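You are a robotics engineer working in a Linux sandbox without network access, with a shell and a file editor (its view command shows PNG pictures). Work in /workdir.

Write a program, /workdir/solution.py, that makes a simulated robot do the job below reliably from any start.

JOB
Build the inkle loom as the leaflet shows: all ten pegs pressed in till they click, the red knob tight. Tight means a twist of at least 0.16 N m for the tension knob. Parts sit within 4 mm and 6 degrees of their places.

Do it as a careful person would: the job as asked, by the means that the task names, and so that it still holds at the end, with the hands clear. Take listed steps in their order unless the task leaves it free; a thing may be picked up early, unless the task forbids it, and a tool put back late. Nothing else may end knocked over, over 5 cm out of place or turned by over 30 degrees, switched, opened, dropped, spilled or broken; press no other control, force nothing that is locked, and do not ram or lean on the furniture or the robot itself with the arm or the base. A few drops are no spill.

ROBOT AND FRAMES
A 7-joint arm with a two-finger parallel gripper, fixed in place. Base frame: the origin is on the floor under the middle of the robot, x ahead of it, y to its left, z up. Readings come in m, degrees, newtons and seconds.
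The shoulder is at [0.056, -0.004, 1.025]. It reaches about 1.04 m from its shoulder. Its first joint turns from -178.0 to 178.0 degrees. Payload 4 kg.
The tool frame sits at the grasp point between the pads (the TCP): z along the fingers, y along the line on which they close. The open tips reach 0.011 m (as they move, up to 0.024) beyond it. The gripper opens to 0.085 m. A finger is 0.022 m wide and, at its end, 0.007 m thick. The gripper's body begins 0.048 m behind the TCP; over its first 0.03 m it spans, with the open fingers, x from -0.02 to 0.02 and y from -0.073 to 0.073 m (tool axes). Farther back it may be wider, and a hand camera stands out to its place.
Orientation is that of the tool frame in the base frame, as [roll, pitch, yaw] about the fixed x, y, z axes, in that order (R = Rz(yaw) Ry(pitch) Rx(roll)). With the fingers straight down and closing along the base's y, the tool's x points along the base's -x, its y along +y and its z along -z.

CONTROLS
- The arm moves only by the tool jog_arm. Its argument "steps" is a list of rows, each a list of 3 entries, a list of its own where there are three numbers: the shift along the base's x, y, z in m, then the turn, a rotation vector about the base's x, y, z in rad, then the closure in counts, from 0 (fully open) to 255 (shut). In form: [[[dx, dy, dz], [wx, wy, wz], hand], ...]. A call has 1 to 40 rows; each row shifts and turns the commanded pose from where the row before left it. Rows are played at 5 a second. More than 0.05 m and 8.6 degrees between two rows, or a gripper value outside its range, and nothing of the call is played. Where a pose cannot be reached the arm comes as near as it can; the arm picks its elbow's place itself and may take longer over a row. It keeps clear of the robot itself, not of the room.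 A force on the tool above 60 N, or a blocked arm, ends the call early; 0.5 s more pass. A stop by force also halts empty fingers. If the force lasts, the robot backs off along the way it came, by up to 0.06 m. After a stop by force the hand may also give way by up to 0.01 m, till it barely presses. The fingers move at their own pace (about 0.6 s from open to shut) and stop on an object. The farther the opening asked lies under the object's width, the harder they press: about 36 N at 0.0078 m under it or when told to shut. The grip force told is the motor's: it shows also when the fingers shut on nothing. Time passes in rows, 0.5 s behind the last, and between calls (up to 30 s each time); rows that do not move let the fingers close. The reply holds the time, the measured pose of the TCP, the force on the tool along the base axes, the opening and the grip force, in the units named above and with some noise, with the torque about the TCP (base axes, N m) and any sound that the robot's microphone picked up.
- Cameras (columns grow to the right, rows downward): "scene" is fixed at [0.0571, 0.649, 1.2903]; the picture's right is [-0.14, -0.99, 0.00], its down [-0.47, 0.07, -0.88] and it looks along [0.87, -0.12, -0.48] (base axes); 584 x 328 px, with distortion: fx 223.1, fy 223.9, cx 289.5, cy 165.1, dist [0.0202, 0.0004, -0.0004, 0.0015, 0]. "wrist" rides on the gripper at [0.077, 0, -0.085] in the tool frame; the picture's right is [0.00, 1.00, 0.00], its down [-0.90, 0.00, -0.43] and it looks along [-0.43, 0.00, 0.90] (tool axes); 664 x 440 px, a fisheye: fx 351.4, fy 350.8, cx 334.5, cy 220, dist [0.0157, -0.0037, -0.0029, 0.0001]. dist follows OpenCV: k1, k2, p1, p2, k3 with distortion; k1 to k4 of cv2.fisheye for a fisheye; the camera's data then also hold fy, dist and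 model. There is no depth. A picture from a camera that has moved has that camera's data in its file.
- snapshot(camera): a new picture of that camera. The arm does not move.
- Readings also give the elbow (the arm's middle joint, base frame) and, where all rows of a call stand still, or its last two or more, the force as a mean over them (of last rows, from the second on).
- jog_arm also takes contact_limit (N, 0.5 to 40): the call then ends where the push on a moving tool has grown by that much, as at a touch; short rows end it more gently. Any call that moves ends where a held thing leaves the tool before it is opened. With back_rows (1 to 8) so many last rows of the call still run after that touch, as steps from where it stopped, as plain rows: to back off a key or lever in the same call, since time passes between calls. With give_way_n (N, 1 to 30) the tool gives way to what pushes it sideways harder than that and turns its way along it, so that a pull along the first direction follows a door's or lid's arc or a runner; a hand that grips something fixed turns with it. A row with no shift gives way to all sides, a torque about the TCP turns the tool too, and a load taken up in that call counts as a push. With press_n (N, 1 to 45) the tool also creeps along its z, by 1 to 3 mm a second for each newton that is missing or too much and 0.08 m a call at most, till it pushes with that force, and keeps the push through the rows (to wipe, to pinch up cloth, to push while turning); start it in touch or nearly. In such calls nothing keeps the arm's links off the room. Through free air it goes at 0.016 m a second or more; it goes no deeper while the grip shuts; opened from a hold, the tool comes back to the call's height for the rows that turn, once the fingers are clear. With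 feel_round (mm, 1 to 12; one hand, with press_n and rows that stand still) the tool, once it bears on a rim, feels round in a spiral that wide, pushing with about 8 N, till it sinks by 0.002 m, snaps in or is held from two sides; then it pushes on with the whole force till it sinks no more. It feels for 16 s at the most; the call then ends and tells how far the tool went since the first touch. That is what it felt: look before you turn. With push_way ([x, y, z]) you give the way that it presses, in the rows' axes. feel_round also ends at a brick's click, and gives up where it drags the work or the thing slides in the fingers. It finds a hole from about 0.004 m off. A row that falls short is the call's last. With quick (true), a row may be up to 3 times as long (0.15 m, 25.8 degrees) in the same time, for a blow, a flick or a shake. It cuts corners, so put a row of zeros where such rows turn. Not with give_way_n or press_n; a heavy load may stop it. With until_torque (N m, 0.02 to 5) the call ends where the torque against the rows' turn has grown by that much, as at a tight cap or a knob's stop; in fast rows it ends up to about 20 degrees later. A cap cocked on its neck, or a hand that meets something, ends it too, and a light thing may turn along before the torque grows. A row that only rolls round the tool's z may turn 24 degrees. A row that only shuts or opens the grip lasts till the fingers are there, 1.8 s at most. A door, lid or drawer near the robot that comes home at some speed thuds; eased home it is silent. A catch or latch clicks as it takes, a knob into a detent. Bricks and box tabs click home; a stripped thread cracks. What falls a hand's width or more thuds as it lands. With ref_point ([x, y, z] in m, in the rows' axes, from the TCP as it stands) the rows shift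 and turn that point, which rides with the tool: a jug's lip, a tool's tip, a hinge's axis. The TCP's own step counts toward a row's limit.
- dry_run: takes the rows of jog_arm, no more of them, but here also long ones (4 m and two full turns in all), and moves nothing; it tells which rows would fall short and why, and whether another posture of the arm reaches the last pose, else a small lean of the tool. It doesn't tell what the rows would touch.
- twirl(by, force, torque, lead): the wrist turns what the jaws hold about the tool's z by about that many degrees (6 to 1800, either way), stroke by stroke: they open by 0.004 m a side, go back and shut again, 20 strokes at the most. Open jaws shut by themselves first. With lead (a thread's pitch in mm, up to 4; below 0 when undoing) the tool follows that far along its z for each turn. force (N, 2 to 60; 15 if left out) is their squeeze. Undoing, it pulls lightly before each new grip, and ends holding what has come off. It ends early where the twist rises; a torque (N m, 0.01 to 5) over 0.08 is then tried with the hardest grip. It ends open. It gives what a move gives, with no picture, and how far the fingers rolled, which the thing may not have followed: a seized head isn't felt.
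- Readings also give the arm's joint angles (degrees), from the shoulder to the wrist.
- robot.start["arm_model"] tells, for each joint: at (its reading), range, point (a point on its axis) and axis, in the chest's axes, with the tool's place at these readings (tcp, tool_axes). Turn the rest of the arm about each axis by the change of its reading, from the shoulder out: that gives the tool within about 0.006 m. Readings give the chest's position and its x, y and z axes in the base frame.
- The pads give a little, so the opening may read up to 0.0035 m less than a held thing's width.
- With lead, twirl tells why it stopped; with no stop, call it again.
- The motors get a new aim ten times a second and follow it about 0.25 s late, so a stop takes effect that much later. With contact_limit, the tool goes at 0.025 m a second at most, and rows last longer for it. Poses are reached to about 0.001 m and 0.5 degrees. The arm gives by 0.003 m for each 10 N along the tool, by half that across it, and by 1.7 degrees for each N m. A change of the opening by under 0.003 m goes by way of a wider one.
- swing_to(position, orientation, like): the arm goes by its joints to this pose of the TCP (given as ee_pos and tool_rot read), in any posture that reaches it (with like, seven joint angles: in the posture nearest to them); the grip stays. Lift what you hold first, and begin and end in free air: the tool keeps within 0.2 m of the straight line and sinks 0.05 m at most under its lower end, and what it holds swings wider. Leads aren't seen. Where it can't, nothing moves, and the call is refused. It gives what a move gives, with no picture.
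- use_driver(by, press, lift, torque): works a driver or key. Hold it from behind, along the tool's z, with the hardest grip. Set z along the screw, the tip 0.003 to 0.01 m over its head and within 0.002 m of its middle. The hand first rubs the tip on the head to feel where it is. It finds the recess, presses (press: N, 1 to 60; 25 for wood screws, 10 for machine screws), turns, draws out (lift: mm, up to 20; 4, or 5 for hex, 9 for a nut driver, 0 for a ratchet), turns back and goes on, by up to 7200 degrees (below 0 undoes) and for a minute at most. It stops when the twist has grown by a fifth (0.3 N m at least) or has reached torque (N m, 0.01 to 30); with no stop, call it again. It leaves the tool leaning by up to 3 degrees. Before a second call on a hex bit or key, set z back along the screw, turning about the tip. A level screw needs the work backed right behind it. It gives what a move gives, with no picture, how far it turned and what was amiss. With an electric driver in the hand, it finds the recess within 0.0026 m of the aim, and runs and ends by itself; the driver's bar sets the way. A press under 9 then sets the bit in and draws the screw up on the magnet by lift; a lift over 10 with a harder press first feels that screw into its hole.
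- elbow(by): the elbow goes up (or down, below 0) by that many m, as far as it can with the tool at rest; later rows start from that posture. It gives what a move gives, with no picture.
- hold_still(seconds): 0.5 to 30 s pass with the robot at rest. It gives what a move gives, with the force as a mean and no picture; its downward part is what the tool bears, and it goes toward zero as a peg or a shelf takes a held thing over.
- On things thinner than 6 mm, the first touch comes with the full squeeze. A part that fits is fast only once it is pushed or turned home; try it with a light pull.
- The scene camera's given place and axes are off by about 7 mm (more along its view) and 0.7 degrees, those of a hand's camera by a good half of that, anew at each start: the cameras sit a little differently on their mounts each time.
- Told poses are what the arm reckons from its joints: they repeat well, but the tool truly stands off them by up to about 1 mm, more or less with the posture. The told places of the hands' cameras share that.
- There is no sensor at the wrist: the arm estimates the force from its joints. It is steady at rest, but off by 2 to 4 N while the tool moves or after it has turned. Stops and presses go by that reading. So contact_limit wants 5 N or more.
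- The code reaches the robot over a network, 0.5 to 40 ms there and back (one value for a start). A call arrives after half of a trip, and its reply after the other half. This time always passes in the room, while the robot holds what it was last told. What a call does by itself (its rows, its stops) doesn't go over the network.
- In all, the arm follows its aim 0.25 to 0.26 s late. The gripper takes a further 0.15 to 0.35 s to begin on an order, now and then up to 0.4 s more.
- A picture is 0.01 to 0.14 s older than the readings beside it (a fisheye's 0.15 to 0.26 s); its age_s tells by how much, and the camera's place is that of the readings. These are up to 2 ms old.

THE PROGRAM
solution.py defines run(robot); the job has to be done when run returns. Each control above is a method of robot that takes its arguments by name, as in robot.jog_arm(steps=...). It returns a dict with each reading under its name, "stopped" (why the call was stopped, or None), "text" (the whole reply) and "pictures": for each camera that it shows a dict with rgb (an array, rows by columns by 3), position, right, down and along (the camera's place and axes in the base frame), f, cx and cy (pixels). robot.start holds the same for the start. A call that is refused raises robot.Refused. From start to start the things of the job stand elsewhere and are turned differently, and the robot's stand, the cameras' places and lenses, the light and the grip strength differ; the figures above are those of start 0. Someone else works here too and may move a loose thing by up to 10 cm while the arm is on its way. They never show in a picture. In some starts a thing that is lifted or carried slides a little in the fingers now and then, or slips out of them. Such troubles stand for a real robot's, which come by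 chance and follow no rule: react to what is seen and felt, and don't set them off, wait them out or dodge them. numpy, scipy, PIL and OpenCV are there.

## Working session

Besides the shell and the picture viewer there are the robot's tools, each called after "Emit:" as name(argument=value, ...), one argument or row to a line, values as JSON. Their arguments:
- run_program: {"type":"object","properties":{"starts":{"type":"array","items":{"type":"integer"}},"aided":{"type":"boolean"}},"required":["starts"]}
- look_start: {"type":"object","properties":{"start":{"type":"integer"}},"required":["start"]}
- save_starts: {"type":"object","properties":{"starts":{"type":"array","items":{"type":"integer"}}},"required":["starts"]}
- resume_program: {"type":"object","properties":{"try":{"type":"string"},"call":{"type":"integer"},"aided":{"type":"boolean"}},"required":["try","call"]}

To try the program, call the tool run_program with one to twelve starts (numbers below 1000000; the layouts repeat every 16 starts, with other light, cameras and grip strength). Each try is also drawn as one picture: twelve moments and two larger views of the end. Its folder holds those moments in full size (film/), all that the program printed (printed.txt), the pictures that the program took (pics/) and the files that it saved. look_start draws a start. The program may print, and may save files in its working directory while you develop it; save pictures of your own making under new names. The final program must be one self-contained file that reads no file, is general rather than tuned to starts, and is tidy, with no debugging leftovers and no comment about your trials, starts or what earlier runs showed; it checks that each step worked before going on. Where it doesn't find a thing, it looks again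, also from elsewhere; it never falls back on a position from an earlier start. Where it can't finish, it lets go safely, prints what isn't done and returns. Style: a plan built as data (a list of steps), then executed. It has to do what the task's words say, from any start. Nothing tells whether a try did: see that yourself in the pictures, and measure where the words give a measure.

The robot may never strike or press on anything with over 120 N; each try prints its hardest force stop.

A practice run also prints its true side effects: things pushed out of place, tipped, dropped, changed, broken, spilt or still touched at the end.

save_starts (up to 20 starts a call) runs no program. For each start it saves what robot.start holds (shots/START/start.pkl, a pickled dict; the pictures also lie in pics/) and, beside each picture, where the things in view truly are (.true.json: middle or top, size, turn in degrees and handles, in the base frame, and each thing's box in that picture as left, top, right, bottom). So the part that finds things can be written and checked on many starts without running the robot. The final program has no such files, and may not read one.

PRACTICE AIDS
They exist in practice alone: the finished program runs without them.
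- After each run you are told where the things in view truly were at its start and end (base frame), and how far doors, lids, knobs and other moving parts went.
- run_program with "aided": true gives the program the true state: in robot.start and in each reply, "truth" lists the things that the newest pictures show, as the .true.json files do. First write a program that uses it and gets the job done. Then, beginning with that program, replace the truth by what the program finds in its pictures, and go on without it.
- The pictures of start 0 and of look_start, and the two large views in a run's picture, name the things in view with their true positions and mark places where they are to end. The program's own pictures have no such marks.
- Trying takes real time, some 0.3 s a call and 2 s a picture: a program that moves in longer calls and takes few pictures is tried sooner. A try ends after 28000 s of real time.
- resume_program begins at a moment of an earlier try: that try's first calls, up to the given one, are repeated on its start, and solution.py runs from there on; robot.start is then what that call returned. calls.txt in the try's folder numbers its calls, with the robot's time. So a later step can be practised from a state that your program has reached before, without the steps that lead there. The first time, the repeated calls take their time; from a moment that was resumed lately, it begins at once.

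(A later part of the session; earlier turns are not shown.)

```bash
cd /workdir && cat src/p5_scout.py src/p6_plan.py
```

```text
# ---------------------------------------------------------------- finding things

BENCH_HEIGHTS = np.arange(0.64, 0.90, 0.03)
REST_HEIGHT = {"tall post": POST_FACE, "medium post": POST_FACE, "short post": POST_FACE,
               "block": 0.011, "washer": 0.001, "knob": 0.008, "peg": 0.007}
PEG_COUNT = sum(len(peg_holes(name)) for name in POST_LENGTH)


def middle_of(name):
    corners = np.concatenate(shape_of(name).boxes)
    return (corners.min(0) + corners.max(0)) / 2


def guesses(kind, T):
    """The poses that a part may have when it looks like T from above."""
    turns = [0 * Z]
    if kind == "knob":
        turns += [np.array([cos(way), sin(way), 0]) * tilt for way in range(0, 360, 45) for tilt in (45, 90)]
    if kind == "peg":
        turns += [Z * 180]
    if kind in POST_LENGTH:
        turns += [Y * 20, Y * -20, Z * 180]
    return [T @ turned(np.eye(4), middle_of(kind), turn) for turn in turns]


class Scout:
    """Keeps the room up to date with the wrist camera."""

    def __init__(self, pilot):
        self.pilot, self.arm, self.room = pilot, pilot.arm, pilot.room
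        self.views, self.surveys = [], 0

    def green_middle(self, picture):
        """The middle of the green that a picture shows on the bench, or None."""
        xs = np.arange(-1.1, 1.1, 0.01)
        ground = np.stack(np.broadcast_arrays(xs[None], xs[:, None], BENCH_HEIGHTS.mean()), -1)
        pixels = picture.project(ground)
        green = greenish(resample(picture.rgb, pixels)) & (resample(picture.free, pixels) > 0.9)
        count, labels, sizes, _ = cv2.connectedComponentsWithStats(green.astype(np.uint8))
        if count < 2 or sizes[1:, 4].max() < 150:
            return None
        return ground[labels == 1 + sizes[1:, 4].argmax()].mean(0)

    def glimpse_base(self):
        """Looks down from high up, wherever green shows and then round the robot, till the base is in view."""
        ahead = self.arm.outward(self.arm.pose[:3, 3]) * 0.65 + Z * BENCH_HEIGHTS.mean()
        picture = self.arm.first_picture
        for turn in (0, 0, 40, -40, 80, -80, 130, -130):
            at = self.green_middle(picture)
            if at is None or turn:
                at = carry(pose(turn=Z * turn), ahead)
            picture = self.pilot.look(at, 0.47, ahead=15)
            spots = [spot("base", [picture], np.r_[at[:2], z], 0.45, count=1)[0] for z in BENCH_HEIGHTS]
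            score, T = max(spots, key=lambda s: s[0])
            found = fit(SHAPES["base"], T, [picture], (0.02, 0.02, 0.03, 0.01, 0.01, 4), (14, 8, 4, 2, 1))
            if score > 0.6 and found.support > 0.5:
                return found.pose
        raise Trouble("the base is nowhere to be seen")

    def find_base(self):
        """Finds the base and, from pictures all round it, how the camera sits."""
        self.room.base = self.glimpse_base()
        self.room.lay_out(self.room.base @ pose((0, -0.05, -BASE_HEIGHT)))
        at = self.room.base[:3, 3]
        pictures = [self.pilot.look(at, *view) for view in (
            (0.34, 0, 0, 0), (0.22, -20, 0, 90), (0.22, 0, 25, 0), (0.22, 20, 0, -90), (0.22, 0, -8, 0))]
        found = fit(SHAPES["base"], self.room.base, pictures, (0.02, 0.02, 0.02, 0.01, 0.01, 3),
                    (20, 14, 8, 4, 2, 1, 1), calibrate=True)
        if found.support < 0.6:
            self.arm.camera.correction = np.eye(4)
            raise Trouble("the base does not show clearly")
        self.room.base = found.pose
        self.room.lay_out(fit(SHAPES["mat"], found.pose @ pose((0, -0.05, -BASE_HEIGHT)), pictures,
                              (0.02, 0.02, 1e-5, 0.01, 0.01, 2), (14, 8, 4, 2)).pose)

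    def check_base(self, picture, *others):
        """Follows the base if it has slid."""
        found = fit(SHAPES["base"], self.room.base, [picture], (0.004, 0.004, 0.001, 0.2, 0.2, 2), (10, 4, 2, 1),
                    self.room.things("base") + list(others))
        if found.support < 0.45:
            raise Trouble("the base is not where it was")
        self.room.base = found.pose

    def recognise(self, kind, pictures, around, span, others, count=1):
        """The poses of up to count parts of a kind that lie round about a point, on the mat or near its level."""
        level, found = self.room.mat[2, 3] + REST_HEIGHT[kind], []
        spots = [s for rise in (0, BASE_HEIGHT)
                 for s in spot(kind, pictures, np.r_[around[:2], level + rise], span, others, count + 1)]
        for score, T in sorted(spots, key=lambda s: -s[0]):
            centre = carry(T, middle_of(kind))
            if score < 0.35 or len(found) == count:
                break
            if all(norm((carry(F, middle_of(kind)) - centre)[:2]) > 0.014 for F in found):
                best = max((fit(SHAPES[kind], guess, pictures, (0.01, 0.01, 0.01, 8, 8, 6), (12, 6, 3, 1), others,
                                pose(middle_of(kind))) for guess in guesses(kind, T)), key=lambda f: f.support)
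                if best.support > 0.55:
                    found.append(best.pose)
        return found

    def survey(self):
        """Looks over the whole mat, each time from somewhere else, and notes the loose parts."""
        room, sway = self.room, (0, 1, -1, 2, -2)[self.surveys % 5]
        pictures = [self.pilot.look(carry(room.mat, (x + 0.03 * sway, -0.05, 0)), 0.34, 8 * sway)
                    for x in (0.30, 0.10, -0.10, -0.30)]
        room.loose, self.views = {}, []
        for kind in REST_HEIGHT:
            count = (PEG_COUNT if kind == "peg" else 1) - sum(kind_of(name) == kind for name in room.fitted)
            found = self.recognise(kind, pictures, room.mat[:3, 3], 0.58, room.things(), count) if count else []
            room.loose.update({f"peg {i}" if kind == "peg" else kind: T for i, T in enumerate(found)})
        if not self.surveys:
            room.note_cradles()
        self.surveys += 1

    def locate(self, name):
        """Finds just where a loose part lies, from two sides; looks over the whole mat if it has gone."""
        room = self.room
        for again in range(4):
            if again:
                self.survey()
            if name in room.loose:
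                at = carry(room.loose[name], middle_of(name))
                self.views = [self.pilot.look(at, 0.25 if name in POST_LENGTH else 0.21, aside) for aside in (-17, 17)]
                found = self.recognise(kind_of(name), self.views, at, 0.2, room.things(name))
                if found:
                    room.loose[name] = found[0]
                    return
        raise Trouble(f"the {kind_of(name)} is nowhere to be seen")

    def confirm(self, name):
        """Checks from above that a located part is still there, and refines its pose."""
        shape, T, others, picture = shape_of(name), self.room.loose[name], self.room.things(name), self.arm.picture()
        slack, about = (0.002, 0.002, 0.002, 2, 2, 2), pose(middle_of(name))
        T = fit(shape, T, self.views + [picture], slack, (4, 2, 1), others, about).pose
        now = fit(shape, T, [picture], (0.001, 0.001, 0.0002, 0.1, 0.1, 1), (4, 2, 1), others, about)
        if now.support < 0.5:
            self.views = []
            raise Trouble(f"the {kind_of(name)} has moved")
        self.room.loose[name] = now.pose

    def check_hold(self, name, hold, picture):
        """Measures how the held part sits between the fingers, and notes that in the hold."""
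        pads = hold.tool @ pose(Z * 0.016)
        found = fit(shape_of(name), picture.tool @ inv(hold.tool), [picture], (0.003, 0.0002, 0.002, 0.3, 3, 0.3),
                    (10, 4, 2, 1), about=pads)
        if found.support < 0.45:
            raise Trouble(f"the {kind_of(name)} has shifted in the fingers")
        hold.tool = inv(found.pose) @ picture.tool

    def check_seat(self, name, seat):
        """Checks that a part that has been let go sits where it belongs on the base."""
        picture, room = self.arm.picture(), self.room
        self.check_base(picture, (shape_of(name), room.base @ seat))
        found = fit(shape_of(name), room.base @ seat, [picture], (0.002, 0.002, 0.002, 2, 2, 2), (6, 3, 1), room.things())
        off = inv(room.base @ seat) @ found.pose
        if found.support < 0.45 or norm(off[:3, 3]) > 0.003 or norm(turn_between(np.eye(4), off)) > 5:
            room.loose[name] = found.pose
            raise Trouble(f"the {kind_of(name)} does not sit in its place")
        room.fitted[name] = seat


# ---------------------------------------------------------------- choosing how to carry a part

HOVER = 0.07


@dataclass(eq=False)
class Hold:
    """A way to grip a part: the tool's pose in the part's frame, the width gripped and the opening to come with."""
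    tool: np.ndarray
    width: float
    opening: float
    cost: float


@dataclass(eq=False)
class Goal:
    """Where a part is to go, the shift from there to where it comes from, and poses it passes while being worked."""
    pose: np.ndarray
    lead: np.ndarray
    work: list = field(default_factory=list)
    cost: float = 0


def make_hold(point, heading, tilt, floor, width, play, cost):
    """A hold about a point of a level part; the fingers lean by tilt towards the heading and reach down to floor."""
    ahead = np.array([cos(heading), sin(heading), 0])
    z = ahead * sin(tilt) - Z * cos(tilt)
    depth = (-floor - 0.011 * abs(sin(tilt))) / cos(tilt) - fingertip(width)
    return Hold(frame(np.r_[point, 0] + z * depth, z, ahead), width, min(FULLY_OPEN, width + play), cost)


def holds_of(kind):
    """The holds with which a part can be moved; the cheaper, the surer."""
    if kind == "block":
        return [make_hold((0 if lengthwise else -0.004, 0), 90 * lengthwise + way, tilt, -0.0065,
                          0.066 if lengthwise else 0.034, 0.022, abs(tilt) + 10 * lengthwise + 5 * (tilt < 0))
                for lengthwise in (0, 1) for way in (0, 180) for tilt in (0, 12, -12, 24, -24)]
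    if kind == "washer":
        return [make_hold((0, 0), heading, tilt, floor - 0.011 * sin(tilt), 0.028, 0.018, 2 * tilt + cost)
                for heading in range(0, 360, 10) for tilt in (0, 8, 16) for floor, cost in ((-0.003, 0), (0, 60))]
    if kind == "knob":
        return [make_hold((0, 0), heading, tilt, floor, 0.031, 0.020, 2 * abs(tilt) + cost + 50 * (tilt < 0))
                for heading in range(0, 360, 15) for tilt in (0, 10, 20, 35, -35)
                for floor, cost in ((-0.0065, 0), (-0.003, 60))]
    if kind == "peg":
        return [make_hold((0, -0.039), heading, tilt, floor, 0.014, 0.012, extra + cost)
                for heading, tilt, extra in ((270, -15, 0), (270, -25, 30), (270, 15, 200), (90, -15, 200))
                for floor, cost in ((-0.0095, 0), (-0.0055, 60))]
    length = POST_LENGTH[kind]
    return [make_hold((0, y), heading, tilt, floor, 0.040, 0.020, abs(tilt) / 2 + 300 * abs(y - length / 2) + cost)
            for y in np.linspace(0.025, length - 0.025, 5) for heading in (90, 270)
            for tilt in (0, 15, -15, 30, 45) for floor, cost in ((-0.006, 0), (-0.0025, 20))]


def fitting_holds(kind):
    """The holds with which a part can be put in its place."""
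    if kind in POST_LENGTH:
        y = min(POST_LENGTH[kind] - 0.022, 0.11)
        return [make_hold((0, y), 270, tilt, floor, 0.040, 0.020, abs(tilt - 45) + cost)
                for tilt in (45, 37, 52) for floor, cost in ((-0.006, 0), (-0.0025, 20))]
    return [hold for hold in holds_of(kind) if hold.cost < 200 and (kind != "knob" or tilt_of(hold.tool) > 155)]


class Planner:
    def __init__(self, pilot):
        self.pilot, self.arm, self.room, self.kinematics = pilot, pilot.arm, pilot.room, pilot.kinematics

    def fits_in(self, name, T, hold):
        """Whether the hand can come to a hold on a part at T, and leave it."""
        tool = T @ hold.tool
        way = [backed(tool, distance) for distance in (0, 0.015, 0.035, HOVER)]
        return (min(map(self.kinematics.ease, (tool, way[-1], shifted(tool, Z * 0.06)))) > 7
                and self.room.gap(way, hand_points(hold.opening), name) > 0.0005
                and self.room.gap(way[:1], hand_points(hold.width), name) > 0.0005)

    def load(self, name, tool):
        return carry(inv(tool), shape_of(name).points())

    def work_path(self, goal, tool):
        return through(*(T @ tool for T in [shifted(goal.pose, goal.lead), goal.pose] + goal.work))

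    def choose(self, name, T, holds, goals):
        """The best hold and goal for a part at T, with the tool's path from above the part on; or None."""
        holds = [hold for hold in holds if self.fits_in(name, T, hold)]

        def cost(pair):
            hold, goal = pair
            turns = norm(turn_between(self.arm.pose, T @ hold.tool)) + norm(turn_between(T, goal.pose))
            return hold.cost + goal.cost + turns / 15

        tries = dict.fromkeys(holds, 0)
        for hold, goal in sorted(itertools.product(holds, goals), key=cost):
            tools = [place @ hold.tool for place in [shifted(goal.pose, goal.lead)] + goal.work]
            if tries[hold] > 2 or min(map(self.kinematics.ease, tools)) < 7 or not self.fits_in(name, goal.pose, hold):
                continue
            grasp = T @ hold.tool
            hover, lifted = backed(grasp, HOVER), shifted(grasp, Z * 0.06)
            points = np.vstack([hand_points(hold.width), self.load(name, hold.tool)])
            for route in itertools.islice(self.pilot.routes(lifted, tools[0], points, name), 5):
                path = through(hover, grasp, lifted) + route + self.work_path(goal, hold.tool)
                if self.kinematics.follow(self.kinematics.postures(hover), path).min(0).max() > 6:
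                    return hold, goal, path
            tries[hold] += 1
            if sum(tries.values()) > 30:
                break
        return None

    def free_places(self, name, holds):
        """Goals on the mat where a part can be laid down and then be taken with one of the holds."""
        room, kind, goals = self.room, kind_of(name), []
        points = shape_of(name).points() * (1, 1, 0)
        inner = middle_of(name) + (points - middle_of(name)) * (0.6 if name in POST_LENGTH else 1.5)
        for x, y in itertools.product(np.arange(-0.16, 0.4, 0.04), np.arange(-0.13, 0.1, 0.04)):
            place = room.mat @ pose((x, y, REST_HEIGHT[kind]))
            for yaw in range(0, 360, 30):
                T = place @ pose(turn=Z * yaw) @ pose(-middle_of(name))
                if (np.abs(carry(inv(room.mat) @ T, inner)[:, :2]) < np.array(MAT_SIZE[:2]) / 2).all():
                    ease = self.kinematics.ease(T @ holds[0].tool)
                    facing = angle_between(T[:3, :3] @ holds[0].tool[:3, 2], self.arm.outward(T[:3, 3]))
                    goals.append(Goal(T, Z * 0.05, cost=max(0, 30 - ease) + facing / 3 + 30 * norm(place[:3, 3] - room.base[:3, 3])))
        goals = (goal for goal in sorted(goals, key=lambda goal: goal.cost)
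                 if room.gap([goal.pose], points, name, "mat", "table") > 0.012 and self.fits_in(name, goal.pose, holds[0]))
        return list(itertools.islice(goals, 25))
```

```bash
cd /workdir && cat src/p7_job.py dev/build.py dev/harness.py
```

```text
# ---------------------------------------------------------------- the work

SEATS = {"block": pose((*STUD[:2], 0.011)), "washer": pose((*STUD[:2], 0.023)), "knob": pose((*STUD[:2], 0.032)),
         **{name: pose((x, MORTISE_Y, -MORTISE_DEPTH), X * 90) for name, x in MORTISE_X.items()}}
THREAD_PITCH = 0.00125


class Builder:
    def __init__(self, robot):
        self.arm, self.room = Arm(robot), Room()
        self.pilot = Pilot(self.arm, self.room)
        self.scout, self.planner = Scout(self.pilot), Planner(self.pilot)
        self.held = self.hold = None

    def pick(self, name, hold, path):
        arm, room = self.arm, self.room
        arm.opening = hold.opening
        self.pilot.travel(backed(room.loose[name] @ hold.tool, HOVER), path)
        self.scout.confirm(name)
        grasp = room.loose[name] @ hold.tool
        arm.go(backed(grasp, 0.022))
        arm.feel(grasp)
        short = carry(inv(grasp), arm.pose[:3, 3])
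        if norm(short) < 0.003:
            arm.grip(0)
        if abs(arm.width - hold.width) > 0.003:
            self.release(hold)
            self.scout.views = []
            raise Trouble(f"the fingers did not get round the {kind_of(name)}")
        del room.loose[name]
        self.held, self.hold = name, replace(hold, tool=hold.tool @ pose(short * (1, 0, 1)))
        arm.go(shifted(grasp, Z * 0.06))

    def release(self, hold):
        """Opens the fingers and draws them away."""
        self.arm.grip(hold.opening)
        self.held = None
        self.arm.go(backed(self.arm.pose, HOVER))

    def bring(self, goal):
        """Carries the held part to where it comes to a goal from."""
        tool = self.hold.tool
        self.pilot.travel(shifted(goal.pose, goal.lead) @ tool, self.planner.work_path(goal, tool),
                          self.planner.load(self.held, tool))

    def lay_down(self, goal):
        name = self.held
        self.bring(goal)
        self.scout.check_hold(name, self.hold, self.arm.picture())
        tool = goal.pose @ self.hold.tool
        self.arm.go(shifted(tool, Z * 0.012))
        self.arm.feel(tool)
        self.room.loose[name] = self.arm.pose @ inv(self.hold.tool)
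        self.release(self.hold)

    def drag(self, name):
        """Hooks the shut fingers behind a part that lies too far off, and pulls it nearer."""
        arm, T = self.arm, self.room.loose[name]
        points, hand = carry(T, shape_of(name).points()), hand_points(0)
        nearest = points[norm(points - arm.kinematics.shoulder, axis=-1).argmin()]
        out = arm.outward(nearest)
        end = points[np.abs((points - nearest) @ np.cross(Z, out)) < 0.04]
        behind = end[(end @ out).argmax()]
        tip = np.r_[(behind + out * 0.015)[:2], self.room.mat[2, 3] + 0.003]
        for tilt in (20, 30, 40, 50, 58):
            hook = backed(frame(tip + Z * 0.011 * sin(tilt), out * sin(tilt) - Z * cos(tilt), out), fingertip(0))
            path = through(shifted(hook, Z * 0.06), hook, shifted(hook, -out * 0.12), shifted(hook, Z * 0.06 - out * 0.11))
            if min(map(arm.kinematics.ease, path)) > 8 and self.room.gap(path, hand, name) > 0.001:
                arm.opening = 0
                self.pilot.travel(shifted(hook, Z * 0.06), path)
                arm.feel(hook)
                arm.feel(shifted(arm.pose, Z * 0.001 - out * 0.12), 15)
                arm.go(shifted(arm.pose, Z * 0.06 + out * 0.01))
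                return
        raise Trouble(f"the {kind_of(name)} lies where it cannot be taken")

    def fetch(self, name, goals):
        """Takes a part so that it suits one of the goals; lays it down afresh or pulls it nearer first if need be."""
        kind, planner = kind_of(name), self.planner
        for _ in range(5):
            self.scout.locate(name)
            T = self.room.loose[name]
            choice = (kind == "peg" or tilt_of(T) < 12) and planner.choose(name, T, fitting_holds(kind), goals)
            if choice:
                self.pick(name, choice[0], choice[2])
                return choice[1]
            choice = planner.choose(name, T, holds_of(kind), planner.free_places(name, fitting_holds(kind)))
            if choice:
                self.pick(name, choice[0], choice[2])
                self.lay_down(choice[1])
            else:
                self.drag(name)
        raise Trouble(f"the {kind} cannot be taken the right way round")

    def lower(self, goal, entry):
        """Lines the held part up by sight and lowers it on to a goal; for the last entry metres it is guided."""
        arm, room = self.arm, self.room
        seat = inv(room.base) @ goal.pose
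        for _ in range(3):
            self.bring(replace(goal, pose=room.base @ seat))
            picture = arm.picture()
            self.scout.check_hold(self.held, self.hold, picture)
            self.scout.check_base(picture, (shape_of(self.held), arm.pose @ inv(self.hold.tool)))
            tool = room.base @ seat @ self.hold.tool
            arm.settle(shifted(tool, Z * (entry + 0.004)))
            arm.feel(shifted(tool, Z * -0.002))
            if arm.pose[2, 3] > tool[2, 3] + 0.0025:
                arm.play([], still=5, press_n=12, feel_round=3, push_way=[0, 0, -1])
            if arm.pose[2, 3] < tool[2, 3] + 0.0025:
                return
            arm.go(shifted(tool, goal.lead))
        raise Trouble(f"the {self.held} will not go down into its place")

    # ---- the steps of the plan

    def find_kit(self):
        self.scout.find_base()
        self.scout.survey()

    def set_block(self):
        self.lower(self.fetch("block", [Goal(self.room.base @ SEATS["block"], Z * 0.050)]), STUD[2])
        self.release(self.hold)
        self.scout.check_seat("block", SEATS["block"])

    def set_washer(self):
        """The fingertips meet the block before the washer does; it slides the last bit down the stud by itself."""
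        above = shifted(self.room.base @ SEATS["washer"], Z * 0.009)
        goal = self.fetch("washer", [Goal(above @ pose(turn=Z * spin), Z * 0.020) for spin in range(0, 360, 30)])
        tips = carry(self.hold.tool, hand_points(self.hold.width))[:, 2].min()
        drop = 0.010 + tips
        self.lower(Goal(shifted(goal.pose, Z * -drop), goal.lead), drop + 0.001)
        self.release(self.hold)
        self.scout.check_seat("washer", SEATS["washer"])

    def set_post(self, name):
        self.lower(self.fetch(name, [Goal(self.room.base @ SEATS[name], Z * 0.045)]), MORTISE_DEPTH)
        self.release(self.hold)
        self.scout.check_seat(name, SEATS[name])

    def screw_knob(self):
        arm, room = self.arm, self.room
        starts = [shifted(room.base @ SEATS["knob"], Z * 0.008) @ pose(turn=Z * spin) for spin in range(0, 360, 30)]
        goals = [Goal(T, Z * 0.020, [T @ pose(turn=Z * -90)]) for T in starts]
        self.lower(self.fetch("knob", goals), 0)
        self.tighten()
        self.release(self.hold)
        self.scout.check_seat("knob", SEATS["knob"])

    def stroke(self, way):
        """The longest path on which the hand can turn about the stud, anticlockwise (1) or clockwise (-1)."""
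        arm, stud = self.arm, carry(self.room.base, STUD)
        path = [turned(arm.pose, stud, Z * way * angle) for angle in range(0, 321, 8)]
        margins = arm.kinematics.follow(arm.joints, path)[:, 0]
        free = [margin > min(6, margins[0] - 1) and self.room.gap([T], WRIST_POINTS) > 0.01
                for T, margin in zip(path, margins)]
        return path[:(free + [False]).index(False)]

    def tighten(self):
        arm, total = self.arm, 0
        for _ in range(40):
            path = [shifted(T, Z * -THREAD_PITCH * i * 8 / 360) for i, T in enumerate(self.stroke(-1))]
            done = not arm.play(path, until_torque=0.25)
            total += 8 * (len(path) - 1)
            print("stroke", len(path), total, arm.stopped, arm.torque @ arm.pose[:3, 2])
            if done or total > 2400:
                return
            arm.grip(self.hold.opening)
            arm.play(self.stroke(1))
            arm.grip(0)

    def press_peg(self, post, number):
        arm, room = self.arm, self.room
        hole = pose((0, peg_holes(post)[number - 1], POST_FACE), X * -90)
        place = room.base @ room.fitted[post] @ hole
        goals = [Goal(T, T[:3, 1] * -0.045 + Z * 0.07, [T @ pose(turn=Y * twist) for twist in (14, -14)], abs(roll))
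                 for roll in (0, 10, -10, 20, -20) for T in [place @ pose(turn=Y * roll)]]
        pegs = [name for name in room.loose if kind_of(name) == "peg"] or ["peg 0"]
        goal = self.fetch(min(pegs, key=lambda name: norm(room.loose.get(name, place)[:3, 3] - arm.pose[:3, 3])), goals)
        seat = inv(room.base @ room.fitted[post]) @ goal.pose
        for _ in range(4):
            self.bring(replace(goal, pose=room.base @ room.fitted[post] @ seat))
            if self.twist_in(self.aim_peg(post, seat), hole[1, 3]):
                self.release(self.hold)
                room.fitted[f"peg {number} of the {post}"] = room.fitted[post] @ hole
                return
        raise Trouble("the peg will not click in")

    def aim_peg(self, post, seat):
        """Looks at the post from above and from straight before the hole; gives the peg's pose once it is home."""
        arm, room = self.arm, self.room
        pictures = [arm.picture()]
        self.scout.check_hold(self.held, self.hold, pictures[0])
        self.scout.check_base(pictures[0])
        T = room.base @ SEATS[post]
        for near in (False, True):
            if near:
                arm.go(T @ seat @ pose(Y * -0.030) @ self.hold.tool)
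                pictures.append(arm.picture())
            peg = shape_of("peg"), arm.pose @ inv(self.hold.tool)
            found = fit(SHAPES[post], T, pictures, (0.001, 0.0005, 0.001, 2, 1, 2), (8, 4, 2, 1), room.things(post) + [peg])
            if found.support < 0.45:
                raise Trouble(f"the {post} does not stand as it did")
            T = found.pose
        room.fitted[post] = inv(room.base) @ T
        return T @ seat

    def twist_in(self, home, height):
        """Works the peg in with a twist to and fro, which takes too little force to tip the base, till it clicks."""
        arm, tool = self.arm, self.hold.tool
        depth, last = -TENON - 0.002, 0.004 + 0.05 * height
        arm.settle(home @ pose(Y * depth) @ tool)
        arm.heard = ""
        while depth < last and "snap" not in arm.heard:
            path = [home @ pose(Y * (depth + 0.00025 * i), Y * twist) @ tool
                    for i, twist in enumerate((0, 7, 14, 7, 0, -7, -14, -7, 0))]
            arm.play(path)
            depth += 0.002
            print("twist", round(depth * 1000, 1), (arm.force @ home[:3, :3]).round(1), arm.heard)
        if "snap" not in arm.heard:
            arm.go(home @ pose(Y * -0.030) @ tool)
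        return "snap" in arm.heard

    def let_go(self):
        """Lays down whatever the hand holds."""
        arm = self.arm
        if self.held and abs(arm.width - self.hold.width) < 0.006:
            arm.go(shifted(arm.pose, Z * 0.04))
            for goal in self.planner.free_places(self.held, [self.hold]):
                return self.lay_down(goal)
        if self.held:
            self.room.loose[self.held] = arm.pose @ inv(self.hold.tool)
            self.release(self.hold)


@dataclass
class Step:
    words: str
    action: object
    arguments: tuple = ()


PLAN = [
    Step("find the base and the parts", Builder.find_kit),
    Step("set the tension block over the stud", Builder.set_block),
    Step("put the washer on the stud", Builder.set_washer),
    Step("screw the knob on tight", Builder.screw_knob),
    *(Step(f"stand the {post} in its mortise", Builder.set_post, (post,))
      for post in ("short post", "medium post", "tall post")),
    *(Step(f"press peg {number} into the {post}", Builder.press_peg, (post, number))
      for post in ("short post", "tall post", "medium post") for number in range(1, len(peg_holes(post)) + 1)),
]
TRIES = 4


def attempt(builder, step, refusal):
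    """Does a step, trying again after trouble; tells whether it is done."""
    for _ in range(TRIES):
        try:
            builder.let_go()
            step.action(builder, *step.arguments)
            return True
        except (Trouble, refusal) as trouble:
            print(f"{step.words}: {trouble}")
    return False


def run(robot):
    builder = Builder(robot)
    left = list(itertools.dropwhile(lambda step: attempt(builder, step, robot.Refused), PLAN))
    print("Not done: " + "; ".join(step.words for step in left) if left else "The loom is built.")
"""build.py final | build.py dev [resume=state.pkl] [steps='lambda P,i: P[i:]'] [extra=file]"""
import sys,glob
src=''.join(open(f).read() for f in sorted(glob.glob('/workdir/src/p*.py')))
o=dict(a.split('=',1) for a in sys.argv[2:])
if sys.argv[1]=='dev':
    src+=open('/workdir/dev/harness.py').read()
    src+='RESUME = %r\nSTEPS = lambda P, i: %s\n'%(o.get('resume') and '/workdir/runs/'+o['resume'],o.get('steps','P[i:]'))
    if 'extra' in o: src+=open(o['extra']).read()
compile(src,'solution.py','exec'); open('/workdir/solution.py','w').write(src); print(len(src.split('\n')),'lines')


# ======================= development harness (not part of the final program)
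import sys, pickle, time, traceback, inspect
sys.stdout = open('log.txt', 'w', buffering=1)
np.set_printoptions(precision=1, suppress=True, linewidth=220)
_U = np.array([1, -1, 0]) / 2 ** .5; _V = np.array([1, 1, 0]) / 2 ** .5
uvz = lambda x: np.array([x @ _U, x @ _V, x[2]])
D = dict(calls=0, pics=0, truth=[], trace=[], t=0, seen={})
_TN = {'block': 'tension block', 'washer': 'brass washer', 'knob': 'tension knob', 'peg': 'warp peg', 'base': 'loom base'}
_MID = {'block': (0, -0.030, 0), 'peg': (0, -0.0295, 0), 'base': (0, 0, 0), 'mat': (0, 0, 0)}
class Logged:
    def __init__(s, robot): s.r = robot; s.start = robot.start; s.Refused = robot.Refused
    def __getattr__(s, name):
        def call(**kw):
            t0 = D['t']
            try: r = getattr(s.r, name)(**kw)
            except s.Refused as e:
                D['calls'] += 1; print('    REFUSED', name, e); raise
            D['calls'] += 1; D['t'] = r.get('time', t0)
            if name == 'snapshot':
                D['pics'] += 1; D['truth'] = r.get('truth', [])
            else:
                opts = {k: v for k, v in kw.items() if k not in ('steps', 'position', 'orientation')}
                who = [f.function for f in inspect.stack(0)[1:7] if f.function not in ('play', 'run', 'go', 'call', '<lambda>')][:2]
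                if who[0] != 'picture' or r['stopped']:
                    print('    c%d t%.1f %s %s n%d' % (D['calls'], D['t'], name if name != 'jog_arm' else '', '<'.join(who), len(kw.get('steps', []))), opts or '', uvz(np.array(r['ee_pos'])) * 1000, 'F', uvz(np.array(r.get('mean force', r['force']))), 'w%.1f' % (r['grip_width'] * 1000), 'q', np.round(r['joint angles']).astype(int), r.get('heard', ''), (r['stopped'] or '')[:90], 'SHORT ' + r['text'].split('out of reach')[1][:200] if 'out of reach' in r['text'] else '')
            return r
        return call
_picture = Arm.picture
def picture(self):
    p = _picture(self); p.id = D['pics']; p.truth = D['truth']
    D['trace'].append(('pic', p.id, p.tool, p.width, p.truth)); return p
Arm.picture = picture
def _err(kind, T, truth):
    c = carry(T, _MID.get(kind, middle_of(kind) if kind != 'mat' else 0))
    ts = [t for t in truth if t['name'] == _TN.get(kind, kind)]
    if not ts: return ''
    t = min(ts, key=lambda t: norm(c - t['centre']))
    return 'err %s yaw %.1f/%.0f tilt %.1f/%.0f' % (uvz(c - t['centre']) * 1000, np.degrees(np.arctan2(T[1, 0], T[0, 0])), t['yaw'], tilt_of(T), t['tilt'])
_KIND = {id(v): k for k, v in SHAPES.items()}
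_fit = fit
def fit(shape, start, pictures, slack, reaches=(8, 4, 2, 1), others=(), about=np.eye(4), calibrate=False):
    before = pictures[0].camera.correction.copy()
    f = _fit(shape, start, pictures, slack, reaches, others, about, calibrate)
    who = sys._getframe(1).f_code.co_name; kind = _KIND[id(shape)]
    D['trace'].append(('fit', who, kind, start, [p.id for p in pictures], slack, reaches, [(_KIND[id(s)], T) for s, T in others], about, calibrate, before, f.pose, f.support))
    if who != '<genexpr>':
        m = inv(start) @ f.pose
        print('  fit#%d' % (len(D['trace']) - 1), who, kind, [p.id for p in pictures], 'sup %.2f n%d' % (f.support, f.count), 'moved', uvz(carry(f.pose, about[:3, 3]) - carry(start, about[:3, 3])) * 1000, turn_between(np.eye(4), m), _err(kind, f.pose, pictures[-1].truth) if kind != 'base' else 'at %s yaw %.2f' % (uvz(f.pose[:3, 3]) * 1000, np.degrees(np.arctan2(f.pose[1, 0], f.pose[0, 0]))))
    if calibrate: print('  correction', pictures[0].camera.correction[:3, 3] * 1000, turn_between(np.eye(4), pictures[0].camera.correction) * 10)
    return f
_recognise = Scout.recognise
def recognise(self, kind, pictures, around, span, others, count=1):
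    t0 = time.process_time(); found = _recognise(self, kind, pictures, around, span, others, count)
    D['trace'].append(('recognise', kind, [p.id for p in pictures], around, span, [(_KIND[id(s)], T) for s, T in others], count, self.room.mat, pictures[0].camera.correction, found))
    print('  recognise#%d' % (len(D['trace']) - 1), kind, [p.id for p in pictures], len(found), 'of', count, 'cpu %.1f' % (time.process_time() - t0))
    for T in found:
        sup = [e[-1] for e in D['trace'] if e[0] == 'fit' and e[-2] is T]
        print('      ', carry(inv(self.room.base) @ T, middle_of(kind)) * 1000, 'sup %.2f' % sup[0] if sup else '', _err(kind, T, [t for p in pictures for t in p.truth]))
    return found
Scout.recognise = recognise
_pick = Builder.pick
def pick(self, name, hold, path):
    print('  pick', name, 'tilt', round(180 - tilt_of(hold.tool)), 'w', hold.width, 'cost', round(hold.cost)); _pick(self, name, hold, path)
Builder.pick = pick
def _save(b):
    for k, (s, T) in b.room.fixtures.items(): pass
    return dict(base=b.room.base, mat=b.room.mat, loose=dict(b.room.loose), fitted=dict(b.room.fitted), fixtures={k: (s.boxes, T) for k, (s, T) in b.room.fixtures.items()}, correction=b.arm.camera.correction, green=b.arm.camera.green, surveys=b.scout.surveys, opening=b.arm.opening, held=b.held, hold=b.hold and vars(b.hold))
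def _load(b, s):
    b.room.base, b.room.mat, b.room.loose, b.room.fitted = s['base'], s['mat'], s['loose'], s['fitted']
    for k, (boxes, T) in s['fixtures'].items():
        sh = Shape(1); sh.boxes = boxes; b.room.fixtures[k] = sh, T
    b.arm.camera.correction, b.arm.camera.green, b.scout.surveys, b.arm.opening, b.held = s['correction'], s['green'], s['surveys'], s['opening'], s['held']
    b.hold = s['hold'] and Hold(**s['hold'])
_attempt = attempt
def attempt(builder, step, refusal):
    D['builder'] = builder; D['step'] = FULL_PLAN.index(step) if step in FULL_PLAN else -1
    pickle.dump(dict(_save(builder), step=FULL_PLAN.index(step) if step in FULL_PLAN else -1, start=D['start']), open('state_%d.pkl' % D['calls'], 'wb'))
    print('STEP', FULL_PLAN.index(step) if step in FULL_PLAN else -1, step.words, 'call', D['calls'], 't', D['t'], 'cpu %.0f' % time.process_time())
    return _attempt(builder, step, refusal)
_tinit = Trouble.__init__
def _trouble(self, *a):
    _tinit(self, *a); print('TROUBLE', 'c%d' % D['calls'], 'p%d' % D['pics'], *a)
Trouble.__init__ = _trouble
FULL_PLAN = list(PLAN)
def mark(b, step=-1):
    pickle.dump(dict(_save(b), step=step, start=D['start']), open('state_%d.pkl' % D['calls'], 'wb')); print('MARK call', D['calls'])
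_run = run
def run(robot):
    global PLAN
    r = Logged(robot); D['start'] = robot.start
    if RESUME:
        st = pickle.load(open(RESUME, 'rb')); D['start'] = st['start']; D['calls'] = int(RESUME.split('_')[-1][:-4])
        r.start = st['start']; _init = Builder.__init__
        def init(self, rb):
            _init(self, rb); _load(self, st); self.arm.play([], still=1)
        Builder.__init__ = init
    PLAN = STEPS(FULL_PLAN, st['step'] if RESUME else 0)
    try: _run(r)
    except Exception: traceback.print_exc(file=sys.stdout)
    finally:
        print('END t', D['t'], 'calls', D['calls'], 'pics', D['pics'], 'cpu %.0f' % time.process_time())
        pickle.dump(D['trace'], open('trace.pkl', 'wb'))
        if 'builder' in D: mark(D['builder'], D['step'] + 1)
        L = open('log.txt').read().split('\n')
        sys.stdout = sys.__stdout__
        print('\n'.join(l[:170] for l in L if l.startswith(('TROUBLE', 'END', 'Not done', 'The loom', 'Traceback')) or 'Error' in l or 'REFUSED' in l))
```

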